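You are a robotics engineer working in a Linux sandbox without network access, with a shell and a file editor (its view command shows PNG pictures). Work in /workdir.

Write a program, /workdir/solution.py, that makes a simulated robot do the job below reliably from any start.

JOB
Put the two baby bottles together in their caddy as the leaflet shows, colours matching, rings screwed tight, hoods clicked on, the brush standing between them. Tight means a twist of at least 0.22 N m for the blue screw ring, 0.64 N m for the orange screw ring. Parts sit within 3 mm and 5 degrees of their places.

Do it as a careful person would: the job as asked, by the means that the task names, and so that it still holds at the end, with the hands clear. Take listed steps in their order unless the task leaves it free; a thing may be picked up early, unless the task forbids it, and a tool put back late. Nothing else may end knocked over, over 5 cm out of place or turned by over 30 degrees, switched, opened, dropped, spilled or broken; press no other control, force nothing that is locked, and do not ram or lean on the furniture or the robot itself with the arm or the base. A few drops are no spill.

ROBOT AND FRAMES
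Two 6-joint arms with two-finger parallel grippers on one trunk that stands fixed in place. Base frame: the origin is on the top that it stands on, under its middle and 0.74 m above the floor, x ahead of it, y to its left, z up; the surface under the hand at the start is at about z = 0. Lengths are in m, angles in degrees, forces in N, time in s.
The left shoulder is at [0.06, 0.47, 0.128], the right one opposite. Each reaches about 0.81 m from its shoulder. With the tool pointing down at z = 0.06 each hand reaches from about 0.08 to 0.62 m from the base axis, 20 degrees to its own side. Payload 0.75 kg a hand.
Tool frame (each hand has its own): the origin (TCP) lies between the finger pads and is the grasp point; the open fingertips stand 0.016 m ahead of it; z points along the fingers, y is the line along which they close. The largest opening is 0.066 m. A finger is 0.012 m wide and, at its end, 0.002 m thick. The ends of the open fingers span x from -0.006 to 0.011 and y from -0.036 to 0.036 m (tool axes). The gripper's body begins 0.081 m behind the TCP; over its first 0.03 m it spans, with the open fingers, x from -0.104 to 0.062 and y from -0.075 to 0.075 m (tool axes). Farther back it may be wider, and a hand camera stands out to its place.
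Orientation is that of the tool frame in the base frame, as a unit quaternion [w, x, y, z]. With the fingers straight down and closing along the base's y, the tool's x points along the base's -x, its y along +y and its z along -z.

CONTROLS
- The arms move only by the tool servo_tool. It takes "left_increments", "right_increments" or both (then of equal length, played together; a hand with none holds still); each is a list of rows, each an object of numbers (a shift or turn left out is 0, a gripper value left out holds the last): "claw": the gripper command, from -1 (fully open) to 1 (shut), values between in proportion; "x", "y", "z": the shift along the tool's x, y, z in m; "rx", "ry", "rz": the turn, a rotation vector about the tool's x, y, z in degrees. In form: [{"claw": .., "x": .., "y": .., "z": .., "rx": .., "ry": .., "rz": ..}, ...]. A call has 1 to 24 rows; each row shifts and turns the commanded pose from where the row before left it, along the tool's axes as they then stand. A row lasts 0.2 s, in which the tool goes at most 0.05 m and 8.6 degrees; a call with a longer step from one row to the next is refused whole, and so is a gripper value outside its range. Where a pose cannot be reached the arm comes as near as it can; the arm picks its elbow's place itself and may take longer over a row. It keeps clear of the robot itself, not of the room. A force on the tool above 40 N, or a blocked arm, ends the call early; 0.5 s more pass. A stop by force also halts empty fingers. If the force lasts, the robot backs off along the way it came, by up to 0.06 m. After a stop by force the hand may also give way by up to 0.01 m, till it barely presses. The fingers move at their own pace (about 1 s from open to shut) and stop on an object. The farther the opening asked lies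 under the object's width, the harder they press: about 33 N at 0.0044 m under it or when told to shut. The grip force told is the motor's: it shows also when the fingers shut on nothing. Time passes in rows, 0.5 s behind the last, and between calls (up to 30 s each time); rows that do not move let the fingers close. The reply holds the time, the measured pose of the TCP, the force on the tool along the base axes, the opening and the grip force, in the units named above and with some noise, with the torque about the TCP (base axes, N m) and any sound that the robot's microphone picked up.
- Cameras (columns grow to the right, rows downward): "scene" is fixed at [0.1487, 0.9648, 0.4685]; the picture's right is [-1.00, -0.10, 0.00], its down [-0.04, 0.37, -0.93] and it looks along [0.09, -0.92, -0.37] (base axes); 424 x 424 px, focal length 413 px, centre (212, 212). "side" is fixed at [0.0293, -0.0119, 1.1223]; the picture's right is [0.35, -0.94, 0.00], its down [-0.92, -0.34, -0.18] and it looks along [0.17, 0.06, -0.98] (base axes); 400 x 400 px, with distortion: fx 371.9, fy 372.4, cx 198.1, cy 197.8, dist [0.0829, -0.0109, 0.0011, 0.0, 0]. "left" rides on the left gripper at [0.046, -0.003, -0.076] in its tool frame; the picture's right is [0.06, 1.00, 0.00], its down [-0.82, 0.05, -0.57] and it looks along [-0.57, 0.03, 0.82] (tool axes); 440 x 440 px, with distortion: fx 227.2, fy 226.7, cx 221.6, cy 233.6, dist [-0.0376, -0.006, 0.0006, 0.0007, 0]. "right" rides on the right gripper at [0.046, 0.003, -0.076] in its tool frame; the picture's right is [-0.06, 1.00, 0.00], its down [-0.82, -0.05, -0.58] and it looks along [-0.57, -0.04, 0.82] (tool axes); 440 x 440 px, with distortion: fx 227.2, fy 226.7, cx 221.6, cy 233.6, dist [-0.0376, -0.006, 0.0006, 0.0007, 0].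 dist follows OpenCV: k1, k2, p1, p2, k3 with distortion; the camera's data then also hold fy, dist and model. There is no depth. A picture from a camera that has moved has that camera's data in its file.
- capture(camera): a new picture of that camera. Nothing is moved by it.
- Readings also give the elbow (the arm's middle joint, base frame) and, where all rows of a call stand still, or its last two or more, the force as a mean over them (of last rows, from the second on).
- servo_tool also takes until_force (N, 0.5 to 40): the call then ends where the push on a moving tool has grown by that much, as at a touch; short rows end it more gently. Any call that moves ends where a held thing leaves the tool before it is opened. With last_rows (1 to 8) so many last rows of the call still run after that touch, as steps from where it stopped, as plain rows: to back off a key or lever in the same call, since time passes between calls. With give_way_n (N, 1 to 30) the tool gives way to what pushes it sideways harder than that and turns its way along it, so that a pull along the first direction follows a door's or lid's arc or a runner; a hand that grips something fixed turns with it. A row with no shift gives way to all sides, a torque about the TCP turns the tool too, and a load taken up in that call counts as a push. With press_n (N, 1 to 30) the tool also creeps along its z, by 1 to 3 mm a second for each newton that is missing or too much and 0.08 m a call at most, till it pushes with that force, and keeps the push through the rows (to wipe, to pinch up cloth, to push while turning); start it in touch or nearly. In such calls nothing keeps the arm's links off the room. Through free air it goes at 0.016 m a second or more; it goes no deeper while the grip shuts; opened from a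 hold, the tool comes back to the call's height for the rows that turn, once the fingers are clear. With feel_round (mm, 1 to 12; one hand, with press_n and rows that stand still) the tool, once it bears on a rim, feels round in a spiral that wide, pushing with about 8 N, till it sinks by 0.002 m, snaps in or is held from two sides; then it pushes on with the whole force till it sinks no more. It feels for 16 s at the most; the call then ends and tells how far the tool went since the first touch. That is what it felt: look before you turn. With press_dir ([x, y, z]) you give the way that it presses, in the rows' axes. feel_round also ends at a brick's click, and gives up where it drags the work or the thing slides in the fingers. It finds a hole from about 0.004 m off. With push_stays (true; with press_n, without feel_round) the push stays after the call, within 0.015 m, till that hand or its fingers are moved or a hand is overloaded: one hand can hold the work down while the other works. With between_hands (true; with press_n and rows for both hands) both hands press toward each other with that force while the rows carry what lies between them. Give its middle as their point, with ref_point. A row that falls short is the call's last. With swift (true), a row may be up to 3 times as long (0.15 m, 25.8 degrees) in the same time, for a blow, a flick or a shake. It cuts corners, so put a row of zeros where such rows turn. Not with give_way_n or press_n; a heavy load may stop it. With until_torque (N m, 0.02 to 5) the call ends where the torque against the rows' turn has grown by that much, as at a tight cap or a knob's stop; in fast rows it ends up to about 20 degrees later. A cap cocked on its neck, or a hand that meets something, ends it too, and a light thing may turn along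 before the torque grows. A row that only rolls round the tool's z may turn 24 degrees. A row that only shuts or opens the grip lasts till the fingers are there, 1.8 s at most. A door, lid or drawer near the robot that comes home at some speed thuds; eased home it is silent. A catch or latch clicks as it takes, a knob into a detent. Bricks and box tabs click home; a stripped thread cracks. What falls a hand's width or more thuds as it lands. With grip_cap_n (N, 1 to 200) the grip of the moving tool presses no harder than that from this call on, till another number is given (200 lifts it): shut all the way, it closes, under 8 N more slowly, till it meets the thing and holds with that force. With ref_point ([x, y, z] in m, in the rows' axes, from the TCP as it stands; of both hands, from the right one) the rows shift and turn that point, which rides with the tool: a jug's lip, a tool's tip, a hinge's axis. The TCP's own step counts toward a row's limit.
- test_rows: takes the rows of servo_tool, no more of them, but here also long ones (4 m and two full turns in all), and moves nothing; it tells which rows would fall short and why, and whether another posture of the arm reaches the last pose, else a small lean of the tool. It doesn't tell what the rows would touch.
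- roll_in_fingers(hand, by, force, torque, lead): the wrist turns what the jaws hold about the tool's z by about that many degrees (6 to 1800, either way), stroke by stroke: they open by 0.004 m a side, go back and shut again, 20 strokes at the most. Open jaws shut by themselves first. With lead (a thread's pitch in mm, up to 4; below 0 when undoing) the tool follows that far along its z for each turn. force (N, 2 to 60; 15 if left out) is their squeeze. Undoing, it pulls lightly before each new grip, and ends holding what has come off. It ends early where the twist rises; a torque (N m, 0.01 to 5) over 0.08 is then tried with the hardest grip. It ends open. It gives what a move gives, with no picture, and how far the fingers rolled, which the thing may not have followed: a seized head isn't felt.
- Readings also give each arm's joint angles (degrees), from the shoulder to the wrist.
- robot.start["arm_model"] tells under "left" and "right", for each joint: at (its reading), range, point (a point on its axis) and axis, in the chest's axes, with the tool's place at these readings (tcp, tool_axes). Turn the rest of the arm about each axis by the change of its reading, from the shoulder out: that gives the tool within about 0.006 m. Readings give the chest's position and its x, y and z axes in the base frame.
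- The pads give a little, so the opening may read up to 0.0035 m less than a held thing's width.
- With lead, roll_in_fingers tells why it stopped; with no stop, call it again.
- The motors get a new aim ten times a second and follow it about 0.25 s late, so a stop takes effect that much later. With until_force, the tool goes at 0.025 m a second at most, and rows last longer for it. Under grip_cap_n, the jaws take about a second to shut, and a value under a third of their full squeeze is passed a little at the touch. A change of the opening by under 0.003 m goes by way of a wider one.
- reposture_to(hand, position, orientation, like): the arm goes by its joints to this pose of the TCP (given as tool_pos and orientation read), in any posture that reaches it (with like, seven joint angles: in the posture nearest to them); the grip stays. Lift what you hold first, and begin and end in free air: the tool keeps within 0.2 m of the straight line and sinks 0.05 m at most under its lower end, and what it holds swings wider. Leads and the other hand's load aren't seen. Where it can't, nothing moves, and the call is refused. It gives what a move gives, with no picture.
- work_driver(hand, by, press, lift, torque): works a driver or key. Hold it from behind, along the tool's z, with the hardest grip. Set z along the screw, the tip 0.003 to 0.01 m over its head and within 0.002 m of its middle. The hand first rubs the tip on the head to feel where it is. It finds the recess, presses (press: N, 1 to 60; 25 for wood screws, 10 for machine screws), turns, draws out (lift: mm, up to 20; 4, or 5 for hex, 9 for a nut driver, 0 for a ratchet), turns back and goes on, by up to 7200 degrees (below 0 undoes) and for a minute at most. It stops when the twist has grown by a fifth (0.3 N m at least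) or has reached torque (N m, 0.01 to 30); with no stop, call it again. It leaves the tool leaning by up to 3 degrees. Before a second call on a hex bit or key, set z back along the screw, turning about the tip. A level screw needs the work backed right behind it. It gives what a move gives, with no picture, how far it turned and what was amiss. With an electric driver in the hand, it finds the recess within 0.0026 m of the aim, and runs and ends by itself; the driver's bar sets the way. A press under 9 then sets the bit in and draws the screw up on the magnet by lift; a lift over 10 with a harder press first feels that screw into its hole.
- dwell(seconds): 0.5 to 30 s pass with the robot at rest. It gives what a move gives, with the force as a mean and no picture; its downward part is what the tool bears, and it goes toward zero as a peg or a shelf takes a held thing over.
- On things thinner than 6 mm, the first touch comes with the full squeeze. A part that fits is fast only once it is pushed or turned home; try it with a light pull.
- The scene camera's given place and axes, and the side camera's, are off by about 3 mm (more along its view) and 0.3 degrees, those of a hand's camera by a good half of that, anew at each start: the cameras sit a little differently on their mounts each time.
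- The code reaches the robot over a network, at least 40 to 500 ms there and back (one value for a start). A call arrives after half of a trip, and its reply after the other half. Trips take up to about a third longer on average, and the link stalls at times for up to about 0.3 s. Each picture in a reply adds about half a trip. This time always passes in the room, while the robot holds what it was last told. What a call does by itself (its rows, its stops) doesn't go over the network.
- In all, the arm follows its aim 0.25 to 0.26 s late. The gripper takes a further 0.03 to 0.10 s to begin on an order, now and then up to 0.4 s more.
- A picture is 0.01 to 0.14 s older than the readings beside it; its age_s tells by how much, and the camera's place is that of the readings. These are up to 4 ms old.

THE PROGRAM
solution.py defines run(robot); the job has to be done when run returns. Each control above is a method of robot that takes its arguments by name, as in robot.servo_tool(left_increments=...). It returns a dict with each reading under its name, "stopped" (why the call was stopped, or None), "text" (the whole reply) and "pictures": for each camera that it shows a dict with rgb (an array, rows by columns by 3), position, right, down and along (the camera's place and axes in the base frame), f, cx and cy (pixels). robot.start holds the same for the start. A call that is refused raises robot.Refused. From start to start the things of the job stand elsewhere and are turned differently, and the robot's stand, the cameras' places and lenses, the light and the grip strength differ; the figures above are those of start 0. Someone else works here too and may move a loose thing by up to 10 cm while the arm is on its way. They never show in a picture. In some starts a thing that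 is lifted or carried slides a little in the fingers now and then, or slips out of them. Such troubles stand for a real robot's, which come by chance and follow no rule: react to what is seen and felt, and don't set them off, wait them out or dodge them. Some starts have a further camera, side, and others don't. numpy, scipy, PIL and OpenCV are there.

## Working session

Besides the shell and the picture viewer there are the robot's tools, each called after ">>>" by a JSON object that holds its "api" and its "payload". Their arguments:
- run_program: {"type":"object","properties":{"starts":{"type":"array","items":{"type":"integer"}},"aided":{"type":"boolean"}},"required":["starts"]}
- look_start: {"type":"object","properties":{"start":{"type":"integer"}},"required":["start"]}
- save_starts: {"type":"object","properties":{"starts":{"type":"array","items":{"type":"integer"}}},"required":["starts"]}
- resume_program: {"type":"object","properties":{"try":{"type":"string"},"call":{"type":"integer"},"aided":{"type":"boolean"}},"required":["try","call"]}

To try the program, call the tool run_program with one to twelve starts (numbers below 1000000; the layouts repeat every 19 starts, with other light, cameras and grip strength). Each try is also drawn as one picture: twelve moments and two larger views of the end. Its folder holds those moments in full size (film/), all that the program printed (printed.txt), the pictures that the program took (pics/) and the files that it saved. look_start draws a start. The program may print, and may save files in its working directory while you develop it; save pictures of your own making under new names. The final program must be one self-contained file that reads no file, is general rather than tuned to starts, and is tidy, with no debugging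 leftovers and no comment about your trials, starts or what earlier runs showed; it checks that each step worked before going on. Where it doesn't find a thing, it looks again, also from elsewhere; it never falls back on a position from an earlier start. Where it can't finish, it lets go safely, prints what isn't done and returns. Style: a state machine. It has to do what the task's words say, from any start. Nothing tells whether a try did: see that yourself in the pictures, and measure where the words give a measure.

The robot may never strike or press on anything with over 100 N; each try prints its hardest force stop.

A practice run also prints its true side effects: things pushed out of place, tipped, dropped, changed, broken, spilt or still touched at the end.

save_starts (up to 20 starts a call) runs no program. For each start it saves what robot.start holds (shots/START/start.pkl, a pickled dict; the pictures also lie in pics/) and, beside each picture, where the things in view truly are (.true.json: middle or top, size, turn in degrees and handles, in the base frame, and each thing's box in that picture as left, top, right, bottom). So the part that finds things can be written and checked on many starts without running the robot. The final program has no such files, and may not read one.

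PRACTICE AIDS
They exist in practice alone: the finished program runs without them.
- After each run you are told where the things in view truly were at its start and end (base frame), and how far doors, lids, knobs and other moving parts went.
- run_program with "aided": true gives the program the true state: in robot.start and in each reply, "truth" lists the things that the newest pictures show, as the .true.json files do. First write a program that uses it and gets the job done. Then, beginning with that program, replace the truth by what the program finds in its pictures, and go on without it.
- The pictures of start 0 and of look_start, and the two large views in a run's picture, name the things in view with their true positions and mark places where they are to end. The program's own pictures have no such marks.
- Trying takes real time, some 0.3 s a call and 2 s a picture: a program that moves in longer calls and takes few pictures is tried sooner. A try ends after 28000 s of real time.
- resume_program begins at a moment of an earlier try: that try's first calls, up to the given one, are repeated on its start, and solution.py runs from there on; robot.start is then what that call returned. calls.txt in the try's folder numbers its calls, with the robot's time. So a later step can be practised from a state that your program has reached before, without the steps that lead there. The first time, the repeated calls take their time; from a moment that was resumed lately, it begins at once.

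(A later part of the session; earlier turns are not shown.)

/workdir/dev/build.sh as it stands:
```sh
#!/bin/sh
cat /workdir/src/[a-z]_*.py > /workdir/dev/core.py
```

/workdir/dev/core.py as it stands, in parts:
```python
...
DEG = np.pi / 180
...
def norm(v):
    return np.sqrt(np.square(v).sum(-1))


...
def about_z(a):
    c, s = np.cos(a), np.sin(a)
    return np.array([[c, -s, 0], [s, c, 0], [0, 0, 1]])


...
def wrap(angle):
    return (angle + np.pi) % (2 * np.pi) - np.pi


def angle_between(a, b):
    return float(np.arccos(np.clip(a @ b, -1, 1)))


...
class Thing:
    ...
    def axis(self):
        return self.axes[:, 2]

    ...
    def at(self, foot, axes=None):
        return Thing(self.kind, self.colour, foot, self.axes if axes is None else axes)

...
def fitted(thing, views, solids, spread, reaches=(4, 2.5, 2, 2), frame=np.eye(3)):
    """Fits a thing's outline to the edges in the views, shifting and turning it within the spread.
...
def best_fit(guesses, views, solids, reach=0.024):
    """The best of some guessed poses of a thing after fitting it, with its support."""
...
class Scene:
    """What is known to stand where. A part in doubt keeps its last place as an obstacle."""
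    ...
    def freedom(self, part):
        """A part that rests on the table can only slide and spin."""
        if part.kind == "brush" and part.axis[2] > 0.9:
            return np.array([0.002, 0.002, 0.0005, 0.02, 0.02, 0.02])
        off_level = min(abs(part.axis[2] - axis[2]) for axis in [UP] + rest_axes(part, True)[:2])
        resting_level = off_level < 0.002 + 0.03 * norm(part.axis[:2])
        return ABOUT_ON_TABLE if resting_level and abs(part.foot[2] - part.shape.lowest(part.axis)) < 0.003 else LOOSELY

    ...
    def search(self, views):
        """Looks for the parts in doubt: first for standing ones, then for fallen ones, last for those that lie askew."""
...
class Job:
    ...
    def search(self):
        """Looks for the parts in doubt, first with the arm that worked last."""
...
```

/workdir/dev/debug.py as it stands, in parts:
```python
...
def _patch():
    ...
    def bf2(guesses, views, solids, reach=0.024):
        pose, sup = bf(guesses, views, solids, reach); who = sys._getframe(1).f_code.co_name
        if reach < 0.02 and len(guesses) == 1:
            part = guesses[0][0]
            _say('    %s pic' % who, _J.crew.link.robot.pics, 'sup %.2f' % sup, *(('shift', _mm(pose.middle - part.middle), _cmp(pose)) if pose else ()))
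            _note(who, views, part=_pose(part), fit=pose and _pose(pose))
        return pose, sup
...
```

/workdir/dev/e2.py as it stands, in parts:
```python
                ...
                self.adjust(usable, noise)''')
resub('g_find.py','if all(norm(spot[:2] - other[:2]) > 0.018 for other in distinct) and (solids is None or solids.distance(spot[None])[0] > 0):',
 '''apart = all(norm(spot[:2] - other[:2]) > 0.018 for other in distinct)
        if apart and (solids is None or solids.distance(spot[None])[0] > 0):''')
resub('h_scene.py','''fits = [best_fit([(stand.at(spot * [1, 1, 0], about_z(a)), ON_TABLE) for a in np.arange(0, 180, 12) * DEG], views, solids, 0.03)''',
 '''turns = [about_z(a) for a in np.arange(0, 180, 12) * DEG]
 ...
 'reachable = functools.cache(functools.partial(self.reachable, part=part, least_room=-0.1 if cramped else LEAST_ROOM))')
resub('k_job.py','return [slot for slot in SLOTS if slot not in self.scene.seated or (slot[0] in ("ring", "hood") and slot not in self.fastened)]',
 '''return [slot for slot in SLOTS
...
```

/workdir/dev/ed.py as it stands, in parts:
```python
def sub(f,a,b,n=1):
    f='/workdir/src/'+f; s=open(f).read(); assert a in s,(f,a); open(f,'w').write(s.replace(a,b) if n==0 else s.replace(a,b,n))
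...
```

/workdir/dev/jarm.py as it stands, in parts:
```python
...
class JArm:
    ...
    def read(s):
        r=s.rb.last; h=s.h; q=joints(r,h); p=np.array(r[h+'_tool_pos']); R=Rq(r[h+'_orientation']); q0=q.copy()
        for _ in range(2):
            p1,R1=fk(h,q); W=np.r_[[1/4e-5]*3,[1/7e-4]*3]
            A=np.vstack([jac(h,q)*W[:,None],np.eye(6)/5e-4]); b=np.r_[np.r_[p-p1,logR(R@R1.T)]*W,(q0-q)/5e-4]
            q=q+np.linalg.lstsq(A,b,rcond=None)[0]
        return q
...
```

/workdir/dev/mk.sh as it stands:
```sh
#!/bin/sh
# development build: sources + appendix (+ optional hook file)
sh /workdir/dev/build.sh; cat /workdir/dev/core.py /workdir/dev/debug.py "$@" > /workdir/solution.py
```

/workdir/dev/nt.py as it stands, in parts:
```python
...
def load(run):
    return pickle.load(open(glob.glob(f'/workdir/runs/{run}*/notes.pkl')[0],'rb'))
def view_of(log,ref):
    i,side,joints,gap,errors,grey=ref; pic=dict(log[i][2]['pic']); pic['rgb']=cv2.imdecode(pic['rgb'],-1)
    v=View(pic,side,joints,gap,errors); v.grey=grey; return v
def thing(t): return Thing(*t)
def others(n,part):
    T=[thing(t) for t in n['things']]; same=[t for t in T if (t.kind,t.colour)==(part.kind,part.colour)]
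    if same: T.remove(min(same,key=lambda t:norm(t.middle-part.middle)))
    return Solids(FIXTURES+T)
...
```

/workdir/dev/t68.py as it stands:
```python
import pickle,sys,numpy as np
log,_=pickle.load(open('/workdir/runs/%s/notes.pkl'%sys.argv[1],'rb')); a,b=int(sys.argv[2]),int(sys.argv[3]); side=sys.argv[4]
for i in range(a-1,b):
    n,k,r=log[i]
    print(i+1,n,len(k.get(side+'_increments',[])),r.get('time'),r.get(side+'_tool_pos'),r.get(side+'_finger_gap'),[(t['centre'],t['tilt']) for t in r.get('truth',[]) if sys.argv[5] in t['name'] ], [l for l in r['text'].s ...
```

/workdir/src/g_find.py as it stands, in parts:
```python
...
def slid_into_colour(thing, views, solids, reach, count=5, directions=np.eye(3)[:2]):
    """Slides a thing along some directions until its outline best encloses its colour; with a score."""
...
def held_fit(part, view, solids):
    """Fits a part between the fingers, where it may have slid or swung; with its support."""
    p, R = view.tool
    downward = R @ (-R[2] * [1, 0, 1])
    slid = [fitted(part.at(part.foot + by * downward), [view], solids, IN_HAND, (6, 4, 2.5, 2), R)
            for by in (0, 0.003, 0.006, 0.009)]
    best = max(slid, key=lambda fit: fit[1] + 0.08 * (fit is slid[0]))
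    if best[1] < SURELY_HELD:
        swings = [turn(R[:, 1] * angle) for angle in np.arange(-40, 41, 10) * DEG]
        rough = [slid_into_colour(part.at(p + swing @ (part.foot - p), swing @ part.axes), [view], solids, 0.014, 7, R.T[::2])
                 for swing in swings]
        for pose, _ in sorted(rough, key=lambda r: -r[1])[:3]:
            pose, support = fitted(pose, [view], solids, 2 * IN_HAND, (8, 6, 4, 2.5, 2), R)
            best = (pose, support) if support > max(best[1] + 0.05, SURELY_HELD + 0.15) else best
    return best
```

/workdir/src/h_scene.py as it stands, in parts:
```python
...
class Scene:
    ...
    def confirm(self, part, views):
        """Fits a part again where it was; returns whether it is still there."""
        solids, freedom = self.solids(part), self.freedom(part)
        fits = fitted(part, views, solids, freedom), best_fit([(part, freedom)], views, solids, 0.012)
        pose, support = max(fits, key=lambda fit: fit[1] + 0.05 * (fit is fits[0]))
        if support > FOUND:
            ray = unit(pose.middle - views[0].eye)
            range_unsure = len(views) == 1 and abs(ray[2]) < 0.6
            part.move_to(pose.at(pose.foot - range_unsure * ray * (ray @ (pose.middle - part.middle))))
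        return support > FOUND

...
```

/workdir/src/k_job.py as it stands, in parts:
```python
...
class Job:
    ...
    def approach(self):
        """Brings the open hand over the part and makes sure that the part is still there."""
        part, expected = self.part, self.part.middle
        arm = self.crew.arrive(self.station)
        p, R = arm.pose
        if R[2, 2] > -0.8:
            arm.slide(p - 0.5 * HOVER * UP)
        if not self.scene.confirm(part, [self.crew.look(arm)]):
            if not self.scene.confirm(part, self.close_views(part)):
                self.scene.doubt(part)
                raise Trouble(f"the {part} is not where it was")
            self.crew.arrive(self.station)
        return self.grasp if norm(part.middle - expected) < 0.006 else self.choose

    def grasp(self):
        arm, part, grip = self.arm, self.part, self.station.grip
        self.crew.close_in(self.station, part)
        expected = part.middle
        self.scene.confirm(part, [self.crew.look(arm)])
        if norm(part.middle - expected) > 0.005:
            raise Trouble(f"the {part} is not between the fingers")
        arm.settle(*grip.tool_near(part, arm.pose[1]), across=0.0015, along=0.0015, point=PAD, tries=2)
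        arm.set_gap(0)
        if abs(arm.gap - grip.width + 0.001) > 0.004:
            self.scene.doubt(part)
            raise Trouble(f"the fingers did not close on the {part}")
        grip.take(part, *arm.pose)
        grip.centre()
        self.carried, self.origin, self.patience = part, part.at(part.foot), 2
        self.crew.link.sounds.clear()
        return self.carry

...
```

>>> {"api": "run_program", "payload": {"starts": [102,121,140,159], "aided": true}}

```text
start 102: the program ran to its end; ended at 342 s after 195 calls; force stops 0; side effects: none; picture: runs/039_start102/film.png
truly, at the start (base frame, m): bottle caddy middle [0.23, 0.031, 0.015], turned -90.0 degrees; blue feeding bottle middle [0.305, 0.217, 0.059], turned -100.0 degrees; green vent tube middle [0.301, 0.115, 0.014], turned 46.0 degrees; bottle teat middle [0.381, 0.307, 0.022], turned -85.0 degrees; orange feeding bottle middle [0.32, -0.088, 0.059], turned -97.0 degrees; green vent tube middle [0.109, 0.222, 0.038], turned -92.0 degrees; bottle teat middle [0.355, -0.197, 0.022], turned 9.0 degrees; teat brush middle [0.364, 0.048, 0.082], turned -104.0 degrees; blue screw ring middle [0.151, 0.322, 0.014], turned 100.0 degrees; blue bottle hood middle [0.274, 0.365, 0.025], turned 101.0 degrees; orange screw ring middle [0.121, -0.14, 0.014], turned -57.0 degrees; orange bottle hood middle [0.277, -0.247, 0.025], turned 104.0 degrees; drip stand middle [0.364, 0.048, 0.035], turned -104.0 degrees; leaflet middle [0.564, 0.102, 0.133], turned -88.0 degrees
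truly, at the end (base frame, m): bottle caddy middle [0.228, 0.03, 0.015], turned -90.0 degrees; blue feeding bottle middle [0.229, 0.098, 0.067], turned -112.0 degrees; green vent tube middle [0.23, -0.039, 0.102], turned -84.0 degrees; bottle teat middle [0.381, 0.307, 0.022], turned -85.0 degrees; orange feeding bottle middle [0.23, -0.038, 0.067], turned -81.0 degrees; green vent tube middle [0.229, 0.097, 0.102], turned -75.0 degrees; bottle teat middle [0.355, -0.197, 0.022], turned 9.0 degrees; teat brush middle [0.364, 0.048, 0.082], turned -104.0 degrees; blue screw ring middle [0.151, 0.322, 0.014], turned 100.0 degrees; blue bottle hood middle [0.274, 0.365, 0.025], turned 101.0 degrees; orange screw ring middle [0.121, -0.14, 0.014], turned -57.0 degrees; orange bottle hood middle [0.277, -0.247, 0.025], turned 104.0 degrees; drip stand middle [0.364, 0.048, 0.035], turned -104.0 degrees; leaflet middle [0.564, 0.102, 0.133], turned -88.0 degrees; mug middle [0.59, -0.5, 0.048], turned -82.0 degrees
grasp: the green tube is not between the fingers
check_seat: the green tube does not sit in its place
Not done: blue teat, orange teat, blue ring, orange ring, blue hood, orange hood, brush

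start 121: the program ran to its end; ended at 328 s after 185 calls; force stops 0; side effects: none; picture: runs/039_start121/film.png
truly, at the start (base frame, m): bottle caddy middle [0.23, 0.031, 0.015], turned -90.0 degrees; blue feeding bottle middle [0.305, 0.217, 0.059], turned -100.0 degrees; green vent tube middle [0.301, 0.114, 0.014], turned 46.0 degrees; bottle teat middle [0.381, 0.307, 0.022], turned -85.0 degrees; orange feeding bottle middle [0.32, -0.088, 0.059], turned -97.0 degrees; green vent tube middle [0.109, 0.222, 0.038], turned -92.0 degrees; bottle teat middle [0.355, -0.197, 0.022], turned 9.0 degrees; teat brush middle [0.364, 0.048, 0.082], turned -104.0 degrees; blue screw ring middle [0.152, 0.322, 0.014], turned 100.0 degrees; blue bottle hood middle [0.274, 0.365, 0.025], turned 101.0 degrees; orange screw ring middle [0.121, -0.14, 0.014], turned -57.0 degrees; orange bottle hood middle [0.276, -0.247, 0.025], turned 104.0 degrees; drip stand middle [0.364, 0.048, 0.035], turned -104.0 degrees; leaflet middle [0.564, 0.101, 0.133], turned -88.0 degrees
truly, at the end (base frame, m): bottle caddy middle [0.23, 0.031, 0.015], turned -90.0 degrees; blue feeding bottle middle [0.23, 0.098, 0.067], turned -112.0 degrees; green vent tube middle [0.23, -0.038, 0.102], turned -111.0 degrees; bottle teat middle [0.381, 0.307, 0.022], turned -85.0 degrees; orange feeding bottle middle [0.23, -0.038, 0.067], turned -84.0 degrees; green vent tube middle [0.23, 0.099, 0.102], turned -77.0 degrees; bottle teat middle [0.355, -0.197, 0.022], turned 9.0 degrees; teat brush middle [0.364, 0.048, 0.082], turned -104.0 degrees; blue screw ring middle [0.152, 0.322, 0.014], turned 100.0 degrees; blue bottle hood middle [0.274, 0.365, 0.025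], turned 101.0 degrees; orange screw ring middle [0.121, -0.14, 0.014], turned -57.0 degrees; orange bottle hood middle [0.276, -0.247, 0.025], turned 104.0 degrees; drip stand middle [0.364, 0.048, 0.035], turned -104.0 degrees; leaflet middle [0.564, 0.101, 0.133], turned -88.0 degrees; mug middle [0.59, -0.5, 0.048], turned -82.0 degrees
grasp: the green tube is not between the fingers
grasp: the green tube is not between the fingers
Not done: blue teat, orange teat, blue ring, orange ring, blue hood, orange hood, brush

start 140: the program ran to its end; ended at 256 s after 153 calls; force stops 0; side effects: none; picture: runs/039_start140/film.png
truly, at the start (base frame, m): bottle caddy middle [0.23, 0.031, 0.015], turned -90.0 degrees; blue feeding bottle middle [0.305, 0.217, 0.059], turned -100.0 degrees; green vent tube middle [0.301, 0.114, 0.014], turned 46.0 degrees; bottle teat middle [0.381, 0.307, 0.022], turned -85.0 degrees; orange feeding bottle middle [0.32, -0.088, 0.059], turned -97.0 degrees; green vent tube middle [0.109, 0.222, 0.038], turned -92.0 degrees; bottle teat middle [0.355, -0.197, 0.022], turned 9.0 degrees; teat brush middle [0.364, 0.048, 0.082], turned -104.0 degrees; blue screw ring middle [0.152, 0.322, 0.014], turned 100.0 degrees; blue bottle hood middle [0.274, 0.365, 0.025], turned 101.0 degrees; orange screw ring middle [0.121, -0.14, 0.014], turned -57.0 degrees; orange bottle hood middle [0.276, -0.247, 0.025], turned 104.0 degrees; drip stand middle [0.364, 0.048, 0.035], turned -104.0 degrees; leaflet middle [0.564, 0.101, 0.133], turned -88.0 degrees
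truly, at the end (base frame, m): bottle caddy middle [0.229, 0.031, 0.015], turned -90.0 degrees; blue feeding bottle middle [0.23, 0.098, 0.067], turned -114.0 degrees; green vent tube middle [0.23, -0.038, 0.102], turned -79.0 degrees; bottle teat middle [0.381, 0.307, 0.022], turned -85.0 degrees; orange feeding bottle middle [0.23, -0.038, 0.067], turned -79.0 degrees; green vent tube middle [0.23, 0.098, 0.102], turned -75.0 degrees; bottle teat middle [0.355, -0.197, 0.022], turned 9.0 degrees; teat brush middle [0.364, 0.048, 0.082], turned -104.0 degrees; blue screw ring middle [0.152, 0.322, 0.014], turned 100.0 degrees; blue bottle hood middle [0.274, 0.365, 0.025], turned 101.0 degrees; orange screw ring middle [0.121, -0.14, 0.014], turned -57.0 degrees; orange bottle hood middle [0.276, -0.247, 0.025], turned 104.0 degrees; drip stand middle [0.364, 0.048, 0.035], turned -104.0 degrees; leaflet middle [0.564, 0.101, 0.133], turned -88.0 degrees; mug middle [0.59, -0.5, 0.048], turned -82.0 degrees
Not done: blue teat, orange teat, blue ring, orange ring, blue hood, orange hood, brush

start 159: the program ran to its end; ended at 268 s after 146 calls; force stops 0; side effects: none; picture: runs/039_start159/film.png
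truly, at the start (base frame, m): bottle caddy middle [0.23, 0.031, 0.015], turned -90.0 degrees; blue feeding bottle middle [0.305, 0.217, 0.059], turned -100.0 degrees; green vent tube middle [0.301, 0.115, 0.014], turned 46.0 degrees; bottle teat middle [0.381, 0.307, 0.022], turned -85.0 degrees; orange feeding bottle middle [0.32, -0.088, 0.059], turned -97.0 degrees; green vent tube middle [0.109, 0.222, 0.038], turned -92.0 degrees; bottle teat middle [0.355, -0.197, 0.022], turned 9.0 degrees; teat brush middle [0.364, 0.048, 0.082], turned -104.0 degrees; blue screw ring middle [0.151, 0.322, 0.014], turned 100.0 degrees; blue bottle hood middle [0.274, 0.365, 0.025], turned 101.0 degrees; orange screw ring middle [0.121, -0.14, 0.014], turned -57.0 degrees; orange bottle hood middle [0.277, -0.247, 0.025], turned 104.0 degrees; drip stand middle [0.364, 0.048, 0.035], turned -104.0 degrees; leaflet middle [0.564, 0.102, 0.133], turned -88.0 degrees
truly, at the end (base frame, m): bottle caddy middle [0.23, 0.031, 0.015], turned -90.0 degrees; blue feeding bottle middle [0.23, 0.098, 0.067], turned -115.0 degrees; green vent tube middle [0.231, -0.038, 0.102], turned -79.0 degrees; bottle teat middle [0.381, 0.307, 0.022], turned -85.0 degrees; orange feeding bottle middle [0.23, -0.038, 0.067], turned -81.0 degrees; green vent tube middle [0.23, 0.098, 0.102], turned -77.0 degrees; bottle teat middle [0.355, -0.197, 0.022], turned 9.0 degrees; teat brush middle [0.364, 0.048, 0.082], turned -104.0 degrees; blue screw ring middle [0.151, 0.322, 0.014], turned 100.0 degrees; blue bottle hood middle [0.274, 0.365, 0.025], turned 101.0 degrees; orange screw ring middle [0.121, -0.14, 0.014], turned -57.0 degrees; orange bottle hood middle [0.277, -0.247, 0.025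], turned 104.0 degrees; drip stand middle [0.364, 0.048, 0.035], turned -104.0 degrees; leaflet middle [0.564, 0.102, 0.133], turned -88.0 degrees; mug middle [0.59, -0.5, 0.048], turned -82.0 degrees
Not done: blue teat, orange teat, blue ring, orange ring, blue hood, orange hood, brush
```

```bash
cd /workdir; cp keep/v1.py solution.py; for s in 102 121 140 159; do echo == $s; awk "/^approach.*'tube', 'orange'/{f=1} f" runs/039_start$s/out.txt | grep -E "plan|confirm|clos|TROUBLE|held|in_seat" | cut -c1-135 | head -14; done
```

```text
== 102
    confirm pic 37 sup 0.70 shift [1.3, 1.7, 0.9] err [1.2, 1.8, 1.8] tilt 74.7/74
    confirm pic 38 sup 0.47 shift [8.9, -0.2, -0.9] err [5.2, 3.6, 1.0] tilt 74.8/75
  TROUBLE the green tube is not between the fingers
  plan green tube left tilt 45 cost 1.5 seat [309.0, 117.4, 15.4]
    confirm pic 39 sup 0.41 shift [-13.1, -6.7, -1.9] err [-1.0, 0.5, -0.5] tilt 75.0/75
  plan green tube left tilt 45 cost 2.7 seat [295.8, 110.7, 13.5]
    confirm pic 40 sup 0.47 shift [-0.4, 0.2, -1.0] err [-1.4, 0.7, -1.5] tilt 75.3/75
    confirm pic 41 sup 0.30 shift [-3.4, -2.1, -0.0] err [-1.7, 0.5, -1.7] tilt 75.6/75
    closing: foot in tool [51.3, -2.4, 63.9] planned [53.0, 0.0, 61.0] pitch 40 [290.6, 151.0, 31.7]
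    closed pic 43 0.0412 err [3.7, 4.6, -4.7] tilt 75.3/74
    held pic 44 sup 0.29 shift [0.9, 1.0, 0.9] swing -0.7 gap 0.0414 err [2.1, -2.2, -0.2] tilt 0.4/5
    held pic 45 sup 0.40 shift [-0.1, 0.3, 0.9] swing -0.9 gap 0.0414 err [3.7, -3.0, -0.4] tilt 0.6/5
    held pic 46 sup 0.40 shift [0.1, -0.1, 1.0] swing 0.5 gap 0.0414 err [5.6, -5.6, -1.9] tilt 0.8/6
    in_seat pic 48 sup 0.71 shift [-7.9, 1.9, 3.8] err [1.9, -0.7, 0.3] tilt 11.0/14
== 121
    confirm pic 37 sup 0.72 shift [1.1, 0.9, 0.9] err [1.0, 1.7, 1.9] tilt 74.8/74
    confirm pic 38 sup 0.44 shift [10.4, 0.7, -0.6] err [8.3, 4.4, 1.3] tilt 74.8/75
  TROUBLE the green tube is not between the fingers
  plan green tube left tilt 60 cost 1.9 seat [310.3, 116.7, 15.2]
    confirm pic 39 sup 0.18 shift [-10.6, -4.0, 0.1] err [-1.3, 0.3, 1.3] tilt 74.8/75
    confirm pic 41 sup 0.31 shift [-6.4, -2.6, -0.4] err [2.9, 1.7, 0.8] tilt 74.9/75
  plan green tube left tilt 60 cost 1.8 seat [303.1, 113.9, 15.2]
    confirm pic 42 sup 0.26 shift [-5.3, -0.2, -1.7] err [-3.2, 1.4, -0.5] tilt 74.9/75
    confirm pic 44 sup 0.66 shift [-2.0, -0.3, -0.1] err [0.1, 1.2, 1.1] tilt 74.8/75
    confirm pic 45 sup 0.37 shift [-6.1, -1.6, -0.7] err [-1.0, 0.6, 0.5] tilt 74.9/75
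  TROUBLE the green tube is not between the fingers
  plan green tube left tilt 30 cost 2.8 seat [295.0, 112.0, 14.5]
    confirm pic 46 sup 0.54 shift [-0.9, -0.2, -1.9] err [-1.9, 0.4, -1.4] tilt 75.1/75
    confirm pic 47 sup 0.42 shift [-2.6, -0.8, -0.5] err [-2.3, -0.5, -2.0] tilt 74.9/75
== 140
    confirm pic 37 sup 0.84 shift [1.3, 0.8, 0.4] err [1.2, 1.7, 1.2] tilt 74.8/74
    confirm pic 38 sup 0.73 shift [-0.5, -2.7, -0.5] err [2.9, -0.3, 0.6] tilt 74.8/75
    closing: foot in tool [-6.0, 0.9, 81.2] planned [-10.2, 0.0, 79.1] pitch 66 [293.6, 155.6, 33.2]
    closed pic 40 0.0408 err [2.7, 2.8, 0.7] tilt 74.9/74
    held pic 41 sup 0.81 shift [-0.9, 0.7, 1.8] swing 0.1 gap 0.0408 err [0.1, 0.0, -0.2] tilt 0.9/1
    held pic 42 sup 0.82 shift [-0.3, -0.1, 0.2] swing -1.1 gap 0.0408 err [-0.6, 1.1, -0.8] tilt 1.5/0
    in_seat pic 44 sup 0.88 shift [-0.5, -0.7, 0.1] err [0.2, 0.2, -0.4] tilt 0.3/0
== 159
    confirm pic 37 sup 0.89 shift [0.9, 1.2, 0.3] err [0.8, 1.3, 1.1] tilt 74.7/74
    confirm pic 38 sup 0.65 shift [-0.7, -2.7, -0.3] err [2.4, 0.8, 0.5] tilt 74.8/75
    closing: foot in tool [-7.5, 1.6, 80.1] planned [-10.2, 0.0, 79.1] pitch 66 [292.1, 153.6, 31.9]
    closed pic 40 0.0408 err [1.9, 2.7, -0.4] tilt 74.8/74
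    held pic 41 sup 0.84 shift [-0.4, 0.7, 0.3] swing 0.5 gap 0.0408 err [0.5, 0.8, 0.6] tilt 0.4/1
    held pic 42 sup 0.80 shift [-0.1, 0.2, -0.1] swing -0.2 gap 0.0408 err [-0.1, 0.8, 0.6] tilt 0.2/1
    in_seat pic 44 sup 0.83 shift [0.3, -0.4, -0.5] err [-0.3, 0.7, -1.0] tilt 0.9/0
```

```bash
cd /workdir/dev; cat t57.py | head -20; python3 t57.py 039_start121 37 38 39 42 44 45; python3 t68.py 039_start121 1 1 left tube >/dev/null; grep -n -E "^(approach|grasp|recover)" ../runs/039_start121/out.txt | tail -12 | cut -c1-70 | tr '\n' ';'
```

```text
from nt import *
run=sys.argv[1]; log,notes=load(run); idx=[i for i,(n,k,r) in enumerate(log) if n=='capture']
ims=[]
for pic in map(int,sys.argv[2:]):
    n=[n for n in notes if n['views'][-1][0]==idx[pic-1]][0]
    v=view_of(log,n['views'][-1]); part=thing(n['part']); fit=n['fit'] and thing(n['fit'])
    ims.append(draw(v,[part,fit],others(n,part),3,73))
cv2.imwrite('/workdir/v/a.png',np.hstack(ims)[...,::-1])
26:grasp  [call 68 pic 23 t=133 real 215] ('bottle', 'orange');43:approach  [call 91 pic 28 t=164 real 262] ('tube', 'blue');45:grasp  [call 95 pic 29 t=174 real 272] ('tube', 'blue');64:approach  [call 119 pic 36 t=203 real 319] ('tube', 'orange');66:grasp  [call 123 pic 37 t=210 real 328] ('tube', 'orange');69:recover  [call 126 pic 38 t=214 real 332] ('tube', 'orange');72:approach  [call 128 pic 38 t=217 real 337] ('tube', 'orange');77:approach  [call 140 pic 41 t=250 real 373] ('tube', 'orange');80:grasp  [call 151 pic 44 t=279 real 401] ('tube', 'orange');83:recover  [call 155 pic 45 t=284 real 406] ('tube', 'orange');86:approach  [call 157 pic 45 t=287 real 410] ('tube', 'orange');88:grasp  [call 160 pic 46 t=292 real 415] ('tube', 'orange');
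```

View /workdir/v/a.png

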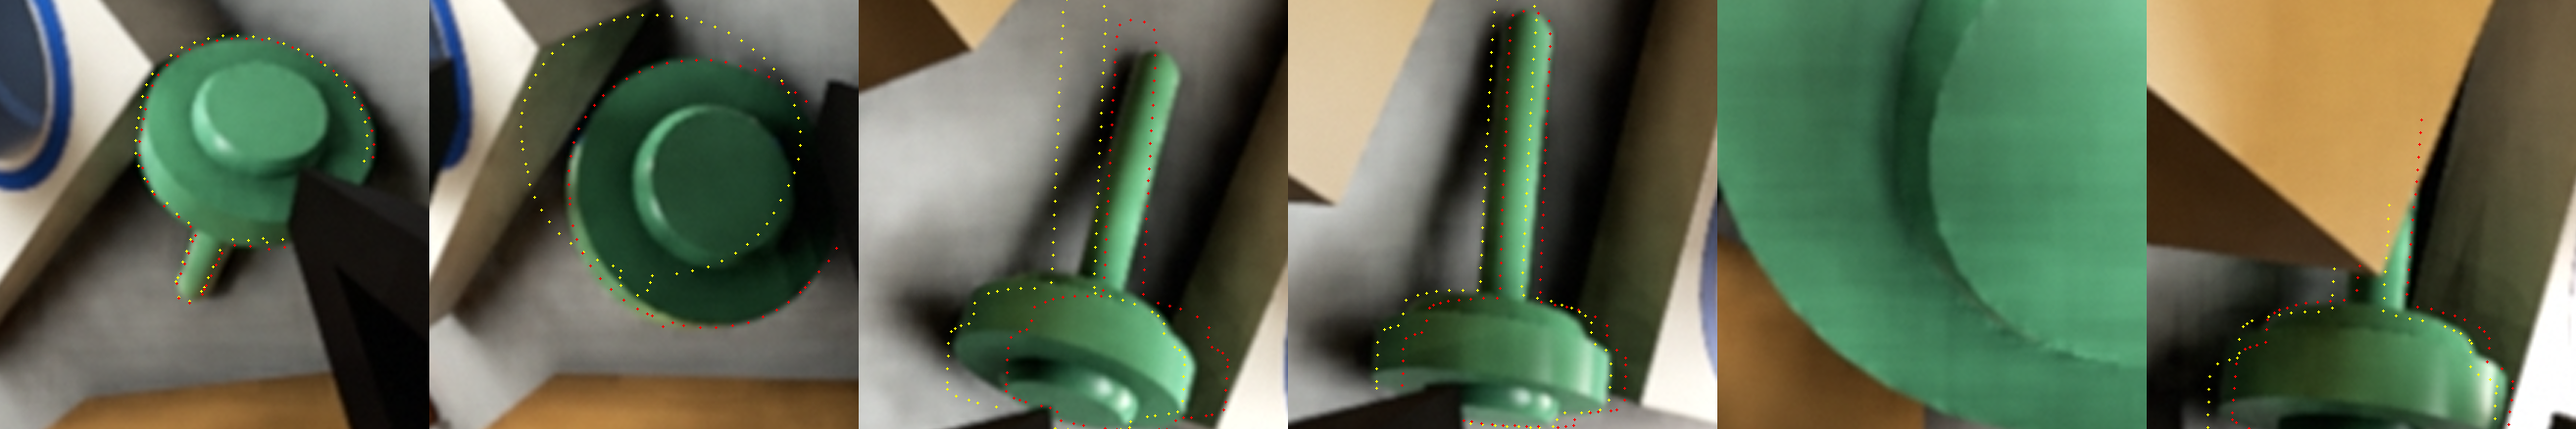

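```bash
cd /workdir/dev; export OMP_NUM_THREADS=1 OPENBLAS_NUM_THREADS=1; cat nt.py | head -30; cat /tmp/m1.txt /tmp/m2.txt | wc -l; cat /tmp/m1.txt /tmp/m2.txt | grep -v "cpu [0-9]* The job is done" | cut -c1-300; ls ../runs/*/notes.pkl | cut -d/ -f3 | cut -c1-3 | uniq -c | tr '\n' ' '
```

```text
from core import *
import pickle,glob,os,sys,time
from mont import mont
np.set_printoptions(suppress=True,linewidth=220,precision=2)
def load(run):
    return pickle.load(open(glob.glob(f'/workdir/runs/{run}*/notes.pkl')[0],'rb'))
def view_of(log,ref):
    i,side,joints,gap,errors,grey=ref; pic=dict(log[i][2]['pic']); pic['rgb']=cv2.imdecode(pic['rgb'],-1)
    v=View(pic,side,joints,gap,errors); v.grey=grey; return v
def thing(t): return Thing(*t)
def others(n,part):
    T=[thing(t) for t in n['things']]; same=[t for t in T if (t.kind,t.colour)==(part.kind,part.colour)]
    if same: T.remove(min(same,key=lambda t:norm(t.middle-part.middle)))
    return Solids(FIXTURES+T)
def draw(v,poses,solids,k=2,box=None):
    im=cv2.resize(v.rgb.astype(np.uint8),None,fx=k,fy=k,interpolation=cv2.INTER_CUBIC)
    for p,c in zip(poses,((255,255,0),(255,0,0),(0,255,0))):
        if p is None: continue
        for x,y in outline_in(v,p,solids,4.0)[1]: cv2.circle(im,(int((x+.5)*k),int((y+.5)*k)),1,c,-1)
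    if box:
        c=np.clip((v.project(poses[0].middle)*k).astype(int),box*k,440*k-box*k); im=im[c[1]-box*k:c[1]+box*k,c[0]-box*k:c[0]+box*k]
    return im
def tour_views(log,notes,first,last):
    idx=[i for i,(n,k,r) in enumerate(log) if n=='capture']; refs={}
    for n in notes:
        for v in n['views']: refs[v[1]]=v
    out=[]
    for w in range(first,last+1):
        i=idx[w-1]; side=log[i][1]['camera']
        class L: state=[r for n,k,r in log[:i+1] if 'left_tool_pos' in r][-1]
93
88 [ 0.17 -0.05] calls 659 cpu 87 put_down: the green tube does not go down to its place | put_down: the green tube does not go down to its place | put_down: the green tube does not go down to its place | The job is done. | 
      1 026       4 027      12 028       8 029       8 030       8 031      12 033       8 034       6 035      12 036       4 039 
```

```bash
cd /workdir/dev; export OMP_NUM_THREADS=1 OPENBLAS_NUM_THREADS=1; cat > t71.py <<'EOF'
from nt import *
NAME={'bottle':'feeding','tube':'tube','teat':'bottle teat','ring':'ring','hood':'hood','brush':'brush'}
sc=Scene(); R=[]
for f in sorted(glob.glob('/workdir/runs/0[23][0-9]_*/notes.pkl')):
    if f.split('/')[3][:3]<'028': continue
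    log,notes=pickle.load(open(f,'rb')); idx=[i for i,(n,k,r) in enumerate(log) if n=='capture']
    for n in notes:
        if n['kind']!='confirm': continue
        part=thing(n['part'])
        if norm(part.axis[:2])<.5: continue
        T=[t for t in n['truth'] if NAME[part.kind] in t['name'] and 'stand' not in t['name']]
        if not T: continue
        g=n['gauge']; c=min((np.array(t['centre'])-g[0]+g[2] for t in T),key=lambda c:norm(c-part.middle))
        views=[view_of(log,v) for v in n['views']]; solids=others(n,part); fr=sc.freedom(part)
        base=fitted(part,views,solids,fr); res=[]
        for spins in ((0,),(0,-7,7,-14,14)):
            G=[(part.at(part.middle+about_z(a*DEG)@(part.foot-part.middle),about_z(a*DEG)@part.axes),fr) for a in spins]
            fits=base,best_fit(G,views,solids,0.012)
            pose,sup=max(fits,key=lambda fit:fit[1]+.05*(fit is fits[0]))
            res+=[sup,norm(pose.middle-c)*1000,wrap(np.arctan2(*pose.axis[1::-1])-np.arctan2(*part.axis[1::-1]))/DEG]
        R.append(res)
        if abs(res[0]-res[3])>.03: print(f.split('/')[3],idx.index(n['views'][-1][0])+1,part.kind,'moved %.0f'%(norm(c-part.middle)*1000),np.round(res,2))
R=np.array(R); print(len(R),R.mean(0))
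EOF
timeout 560 python3 t71.py 2>&1 | tail -50
```

```text
031_start20 30 bottle moved 12 [  0.19   5.38  -1.02   0.61   2.34 -12.88]
031_start20 53 tube moved 4 [ 0.24  3.62  0.77  0.52  1.58 -5.55]
031_start24 51 tube moved 8 [0.55 2.04 5.68 0.62 2.31 6.55]
031_start27 86 teat moved 13 [ 0.28  3.2   5.66  0.68  2.22 15.84]
031_start27 88 teat moved 13 [ 0.33  3.36  7.47  0.76  2.62 15.65]
031_start27 89 teat moved 3 [0.41 2.44 5.31 0.68 2.32 8.16]
036_start75 42 tube moved 0 [0.59 0.95 2.11 0.67 3.64 7.86]
039_start102 38 tube moved 6 [  0.47   6.4   -4.36   0.63   2.27 -12.75]
039_start102 41 tube moved 4 [ 0.3   2.44 -1.96  0.38  3.39 -6.39]
039_start121 38 tube moved 5 [  0.44   9.49  -0.58   0.61   1.51 -17.14]
039_start121 39 tube moved 10 [  0.14   9.19  -0.13   0.43   0.91 -15.7 ]
039_start121 41 tube moved 10 [  0.4    2.9  -11.78   0.59   0.98 -16.11]
039_start121 42 tube moved 3 [ 0.25  1.63 -2.98  0.32  1.37 -7.21]
122 [ 0.61  4.19 -0.28  0.64  3.96 -0.68]
```

```bash
cd /workdir/dev; export OMP_NUM_THREADS=1 OPENBLAS_NUM_THREADS=1; sed -n '/^class Thing/,/^class Solids/p' ../src/c_shapes.py | head -50; python3 - <<'EOF'
import glob,re,collections
S=collections.defaultdict(list)
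for f in sorted(glob.glob('/workdir/runs/0[23][0-9]_*/out.txt')):
    if f.split('/')[3][:3]<'028': continue
    for m in re.finditer(r"  plan green tube \w+ tilt (\S+) cost \S+ (\w+) \[.*, (\S+)\]\n((?:.*\n)*?)choose",open(f).read()):
        if float(m[3])>20 or 'grasp  [' not in m[4]: continue
        t=re.search('TROUBLE (.*)',m[4]); t=t[1] if t else 'ok'
        S[int(m[1]),m[2]].append('ok' if t=='ok' else 'MISS' if 'did not close' in t else 'bump' if 'between' in t or 'touched' in t else 'slip' if 'left the' in t or 'no longer' in t else 'seat' if 'sit' in t or 'go down' in t else t[:20])
for k in sorted(S): print(k,dict(collections.Counter(S[k])))
EOF
```

```text
class Thing:
    """Something on the table, with the place of its foot and its axes once it is found."""

    def __init__(self, kind, colour=None, foot=None, axes=None):
        self.kind, self.colour, self.shape = kind, colour, SHAPES[kind]
        self.foot, self.axes = foot, np.eye(3) if axes is None else axes

    def __str__(self):
        return f"{self.colour} {self.kind}"

    @property
    def axis(self):
        return self.axes[:, 2]

    @property
    def middle(self):
        return self.foot + self.axis * self.shape.height / 2

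    @property
    def heart(self):
        """The centre of a round thing's volume."""
        heights = np.linspace(0, self.shape.height, 40)
        return self.foot + self.axis * np.average(heights, weights=self.shape.radius_at(heights) ** 2)

    def centre_at(self, height):
        return self.foot + self.axis * (height - self.foot[2]) / self.axis[2]

    def at(self, foot, axes=None):
        return Thing(self.kind, self.colour, foot, self.axes if axes is None else axes)

    def move_to(self, pose):
        self.foot, self.axes = pose.foot, pose.axes


class Solids:
(-90, 'RELAY') {'ok': 1}
(-75, 'seat') {'ok': 4}
(-60, 'seat') {'ok': 4, 'bump': 3}
(-45, 'seat') {'ok': 4, 'MISS': 1}
(-30, 'seat') {'ok': 1}
(-10, 'seat') {'ok': 1}
(45, 'seat') {'ok': 3, 'seat': 1}
(60, 'seat') {'ok': 2, 'seat': 1, 'bump': 1}
(75, 'seat') {'ok': 3, 'seat': 1}
```

```bash
cd /workdir/dev; export OMP_NUM_THREADS=1 OPENBLAS_NUM_THREADS=1; cat > e1.py <<'EOF'
from ed import *
sub('c_shapes.py','''    def move_to(self, pose):''','''    def swung(self, swing, pivot):
        return self.at(pivot + swing @ (self.foot - pivot), swing @ self.axes)

    def is_near(self, pose, distance):
        return norm(self.middle - pose.middle) < distance and angle_between(self.axis, pose.axis) < 8 * DEG

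    def move_to(self, pose):''')
sub('g_find.py','''        rough = [slid_into_colour(part.at(p + swing @ (part.foot - p), swing @ part.axes), [view], solids, 0.014, 7, R.T[::2])
                 for swing in swings]''','''        rough = [slid_into_colour(part.swung(swing, p), [view], solids, 0.014, 7, R.T[::2]) for swing in swings]''')
sub('h_scene.py','''        """Fits a part again where it was; returns whether it is still there."""
        solids, freedom = self.solids(part), self.freedom(part)
        fits = fitted(part, views, solids, freedom), best_fit([(part, freedom)], views, solids, 0.012)''','''        """Fits a part again where it was, a lying one also rolled a little; returns whether it is still there."""
        solids, freedom = self.solids(part), self.freedom(part)
        rolls = np.array([0, -7, 7, -14, 14] if norm(part.axis[:2]) > 0.5 else [0]) * DEG
        guesses = [(part.swung(about_z(roll), part.middle), freedom) for roll in rolls]
        fits = fitted(part, views, solids, freedom), best_fit(guesses, views, solids, 0.012)''')
sub('k_job.py','''        part, expected = self.part, self.part.middle
''','''        part, expected = self.part, self.part.at(self.part.foot)
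''')
sub('k_job.py','''self.grasp if norm(part.middle - expected) < 0.006 else''','''self.grasp if part.is_near(expected, 0.006) else''')
sub('k_job.py','''        expected = part.middle
''','''        expected = part.at(part.foot)
''')
sub('k_job.py','''        if norm(part.middle - expected) > 0.005:''','''        if not part.is_near(expected, 0.005):''')
EOF
python3 e1.py; sed -i 's/if reach < 0.02 and len(guesses) == 1:/if reach < 0.02:/' debug.py; sh mk.sh; timeout 300 python3 t31.py 7 | cut -c1-200; python3 - <<'EOF'
# how often would the new turn criterion have fired in logged confirms?
from nt import *
import collections
C=collections.Counter()
for f in sorted(glob.glob('/workdir/runs/03[0-9]_*/notes.pkl')):
    log,notes=pickle.load(open(f,'rb'))
    for n in notes:
        if n['kind']=='confirm' and n['fit']:
            a,b=thing(n['part']),thing(n['fit'])
            if norm(a.middle-b.middle)<.005: C[a.kind,'lying' if norm(a.axis[:2])>.5 else 'up',angle_between(a.axis,b.axis)>8*DEG]+=1
print(sorted(C.items()))
EOF
```

```text
7 ok 452 2297 66
[(('bottle', 'lying', False), 13), (('bottle', 'up', False), 176), (('brush', 'lying', False), 7), (('brush', 'up', False), 430), (('hood', 'lying', False), 3), (('hood', 'up', False), 151), (('ring', 'lying', False), 2), (('ring', 'up', False), 157), (('teat', 'lying', False), 7), (('teat', 'up', False), 167), (('tube', 'lying', False), 62), (('tube', 'up', False), 157)]
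```

```bash
cd /workdir/dev; cat chaos.py; sh mk.sh chaos.py
```

```text
_CAP = 7000; _TROUBLES = 26
def _hook(job):
    rng = np.random.default_rng(int(abs(job.crew.link.state['left_tool_pos'][0]) * 1e4 + job.crew.link.state['pictures']['left']['rgb'].sum()))
    tried, armed, go, send = set(), [None], Crew.go, Arm.send
    def go2(s, arm, goal, carried=None, grip=None, unseen=()):
        if carried and job.slot not in tried:
            tried.add(job.slot)
            if rng.random() < _P: armed[0] = arm
        try: go(s, arm, goal, carried, grip, unseen)
        finally: armed[0] = None
    def send2(s, rows, **o):
        if armed[0] is s and len(rows) > 4:
            armed[0] = None; k = int(min(rng.integers(1, 12), len(rows) - 3)); part = rows[:k + 2]
            part[k] = dict(part[k], claw=float(max(1 - 2 * (s.gap + 0.007) / FULL_GAP, -1)))
            send(s, part); s.gap_asked = None; s.set_gap(0); s.aim, s.aim_known = s.joints_read() + s.sag, False
            _say('   CHAOS drop', job.part, 'row', k, _mm(s.pose[0])); raise Trouble('chaos')
        return send(s, rows, **o)
    Crew.go, Arm.send = go2, send2
_P = 0.5
```

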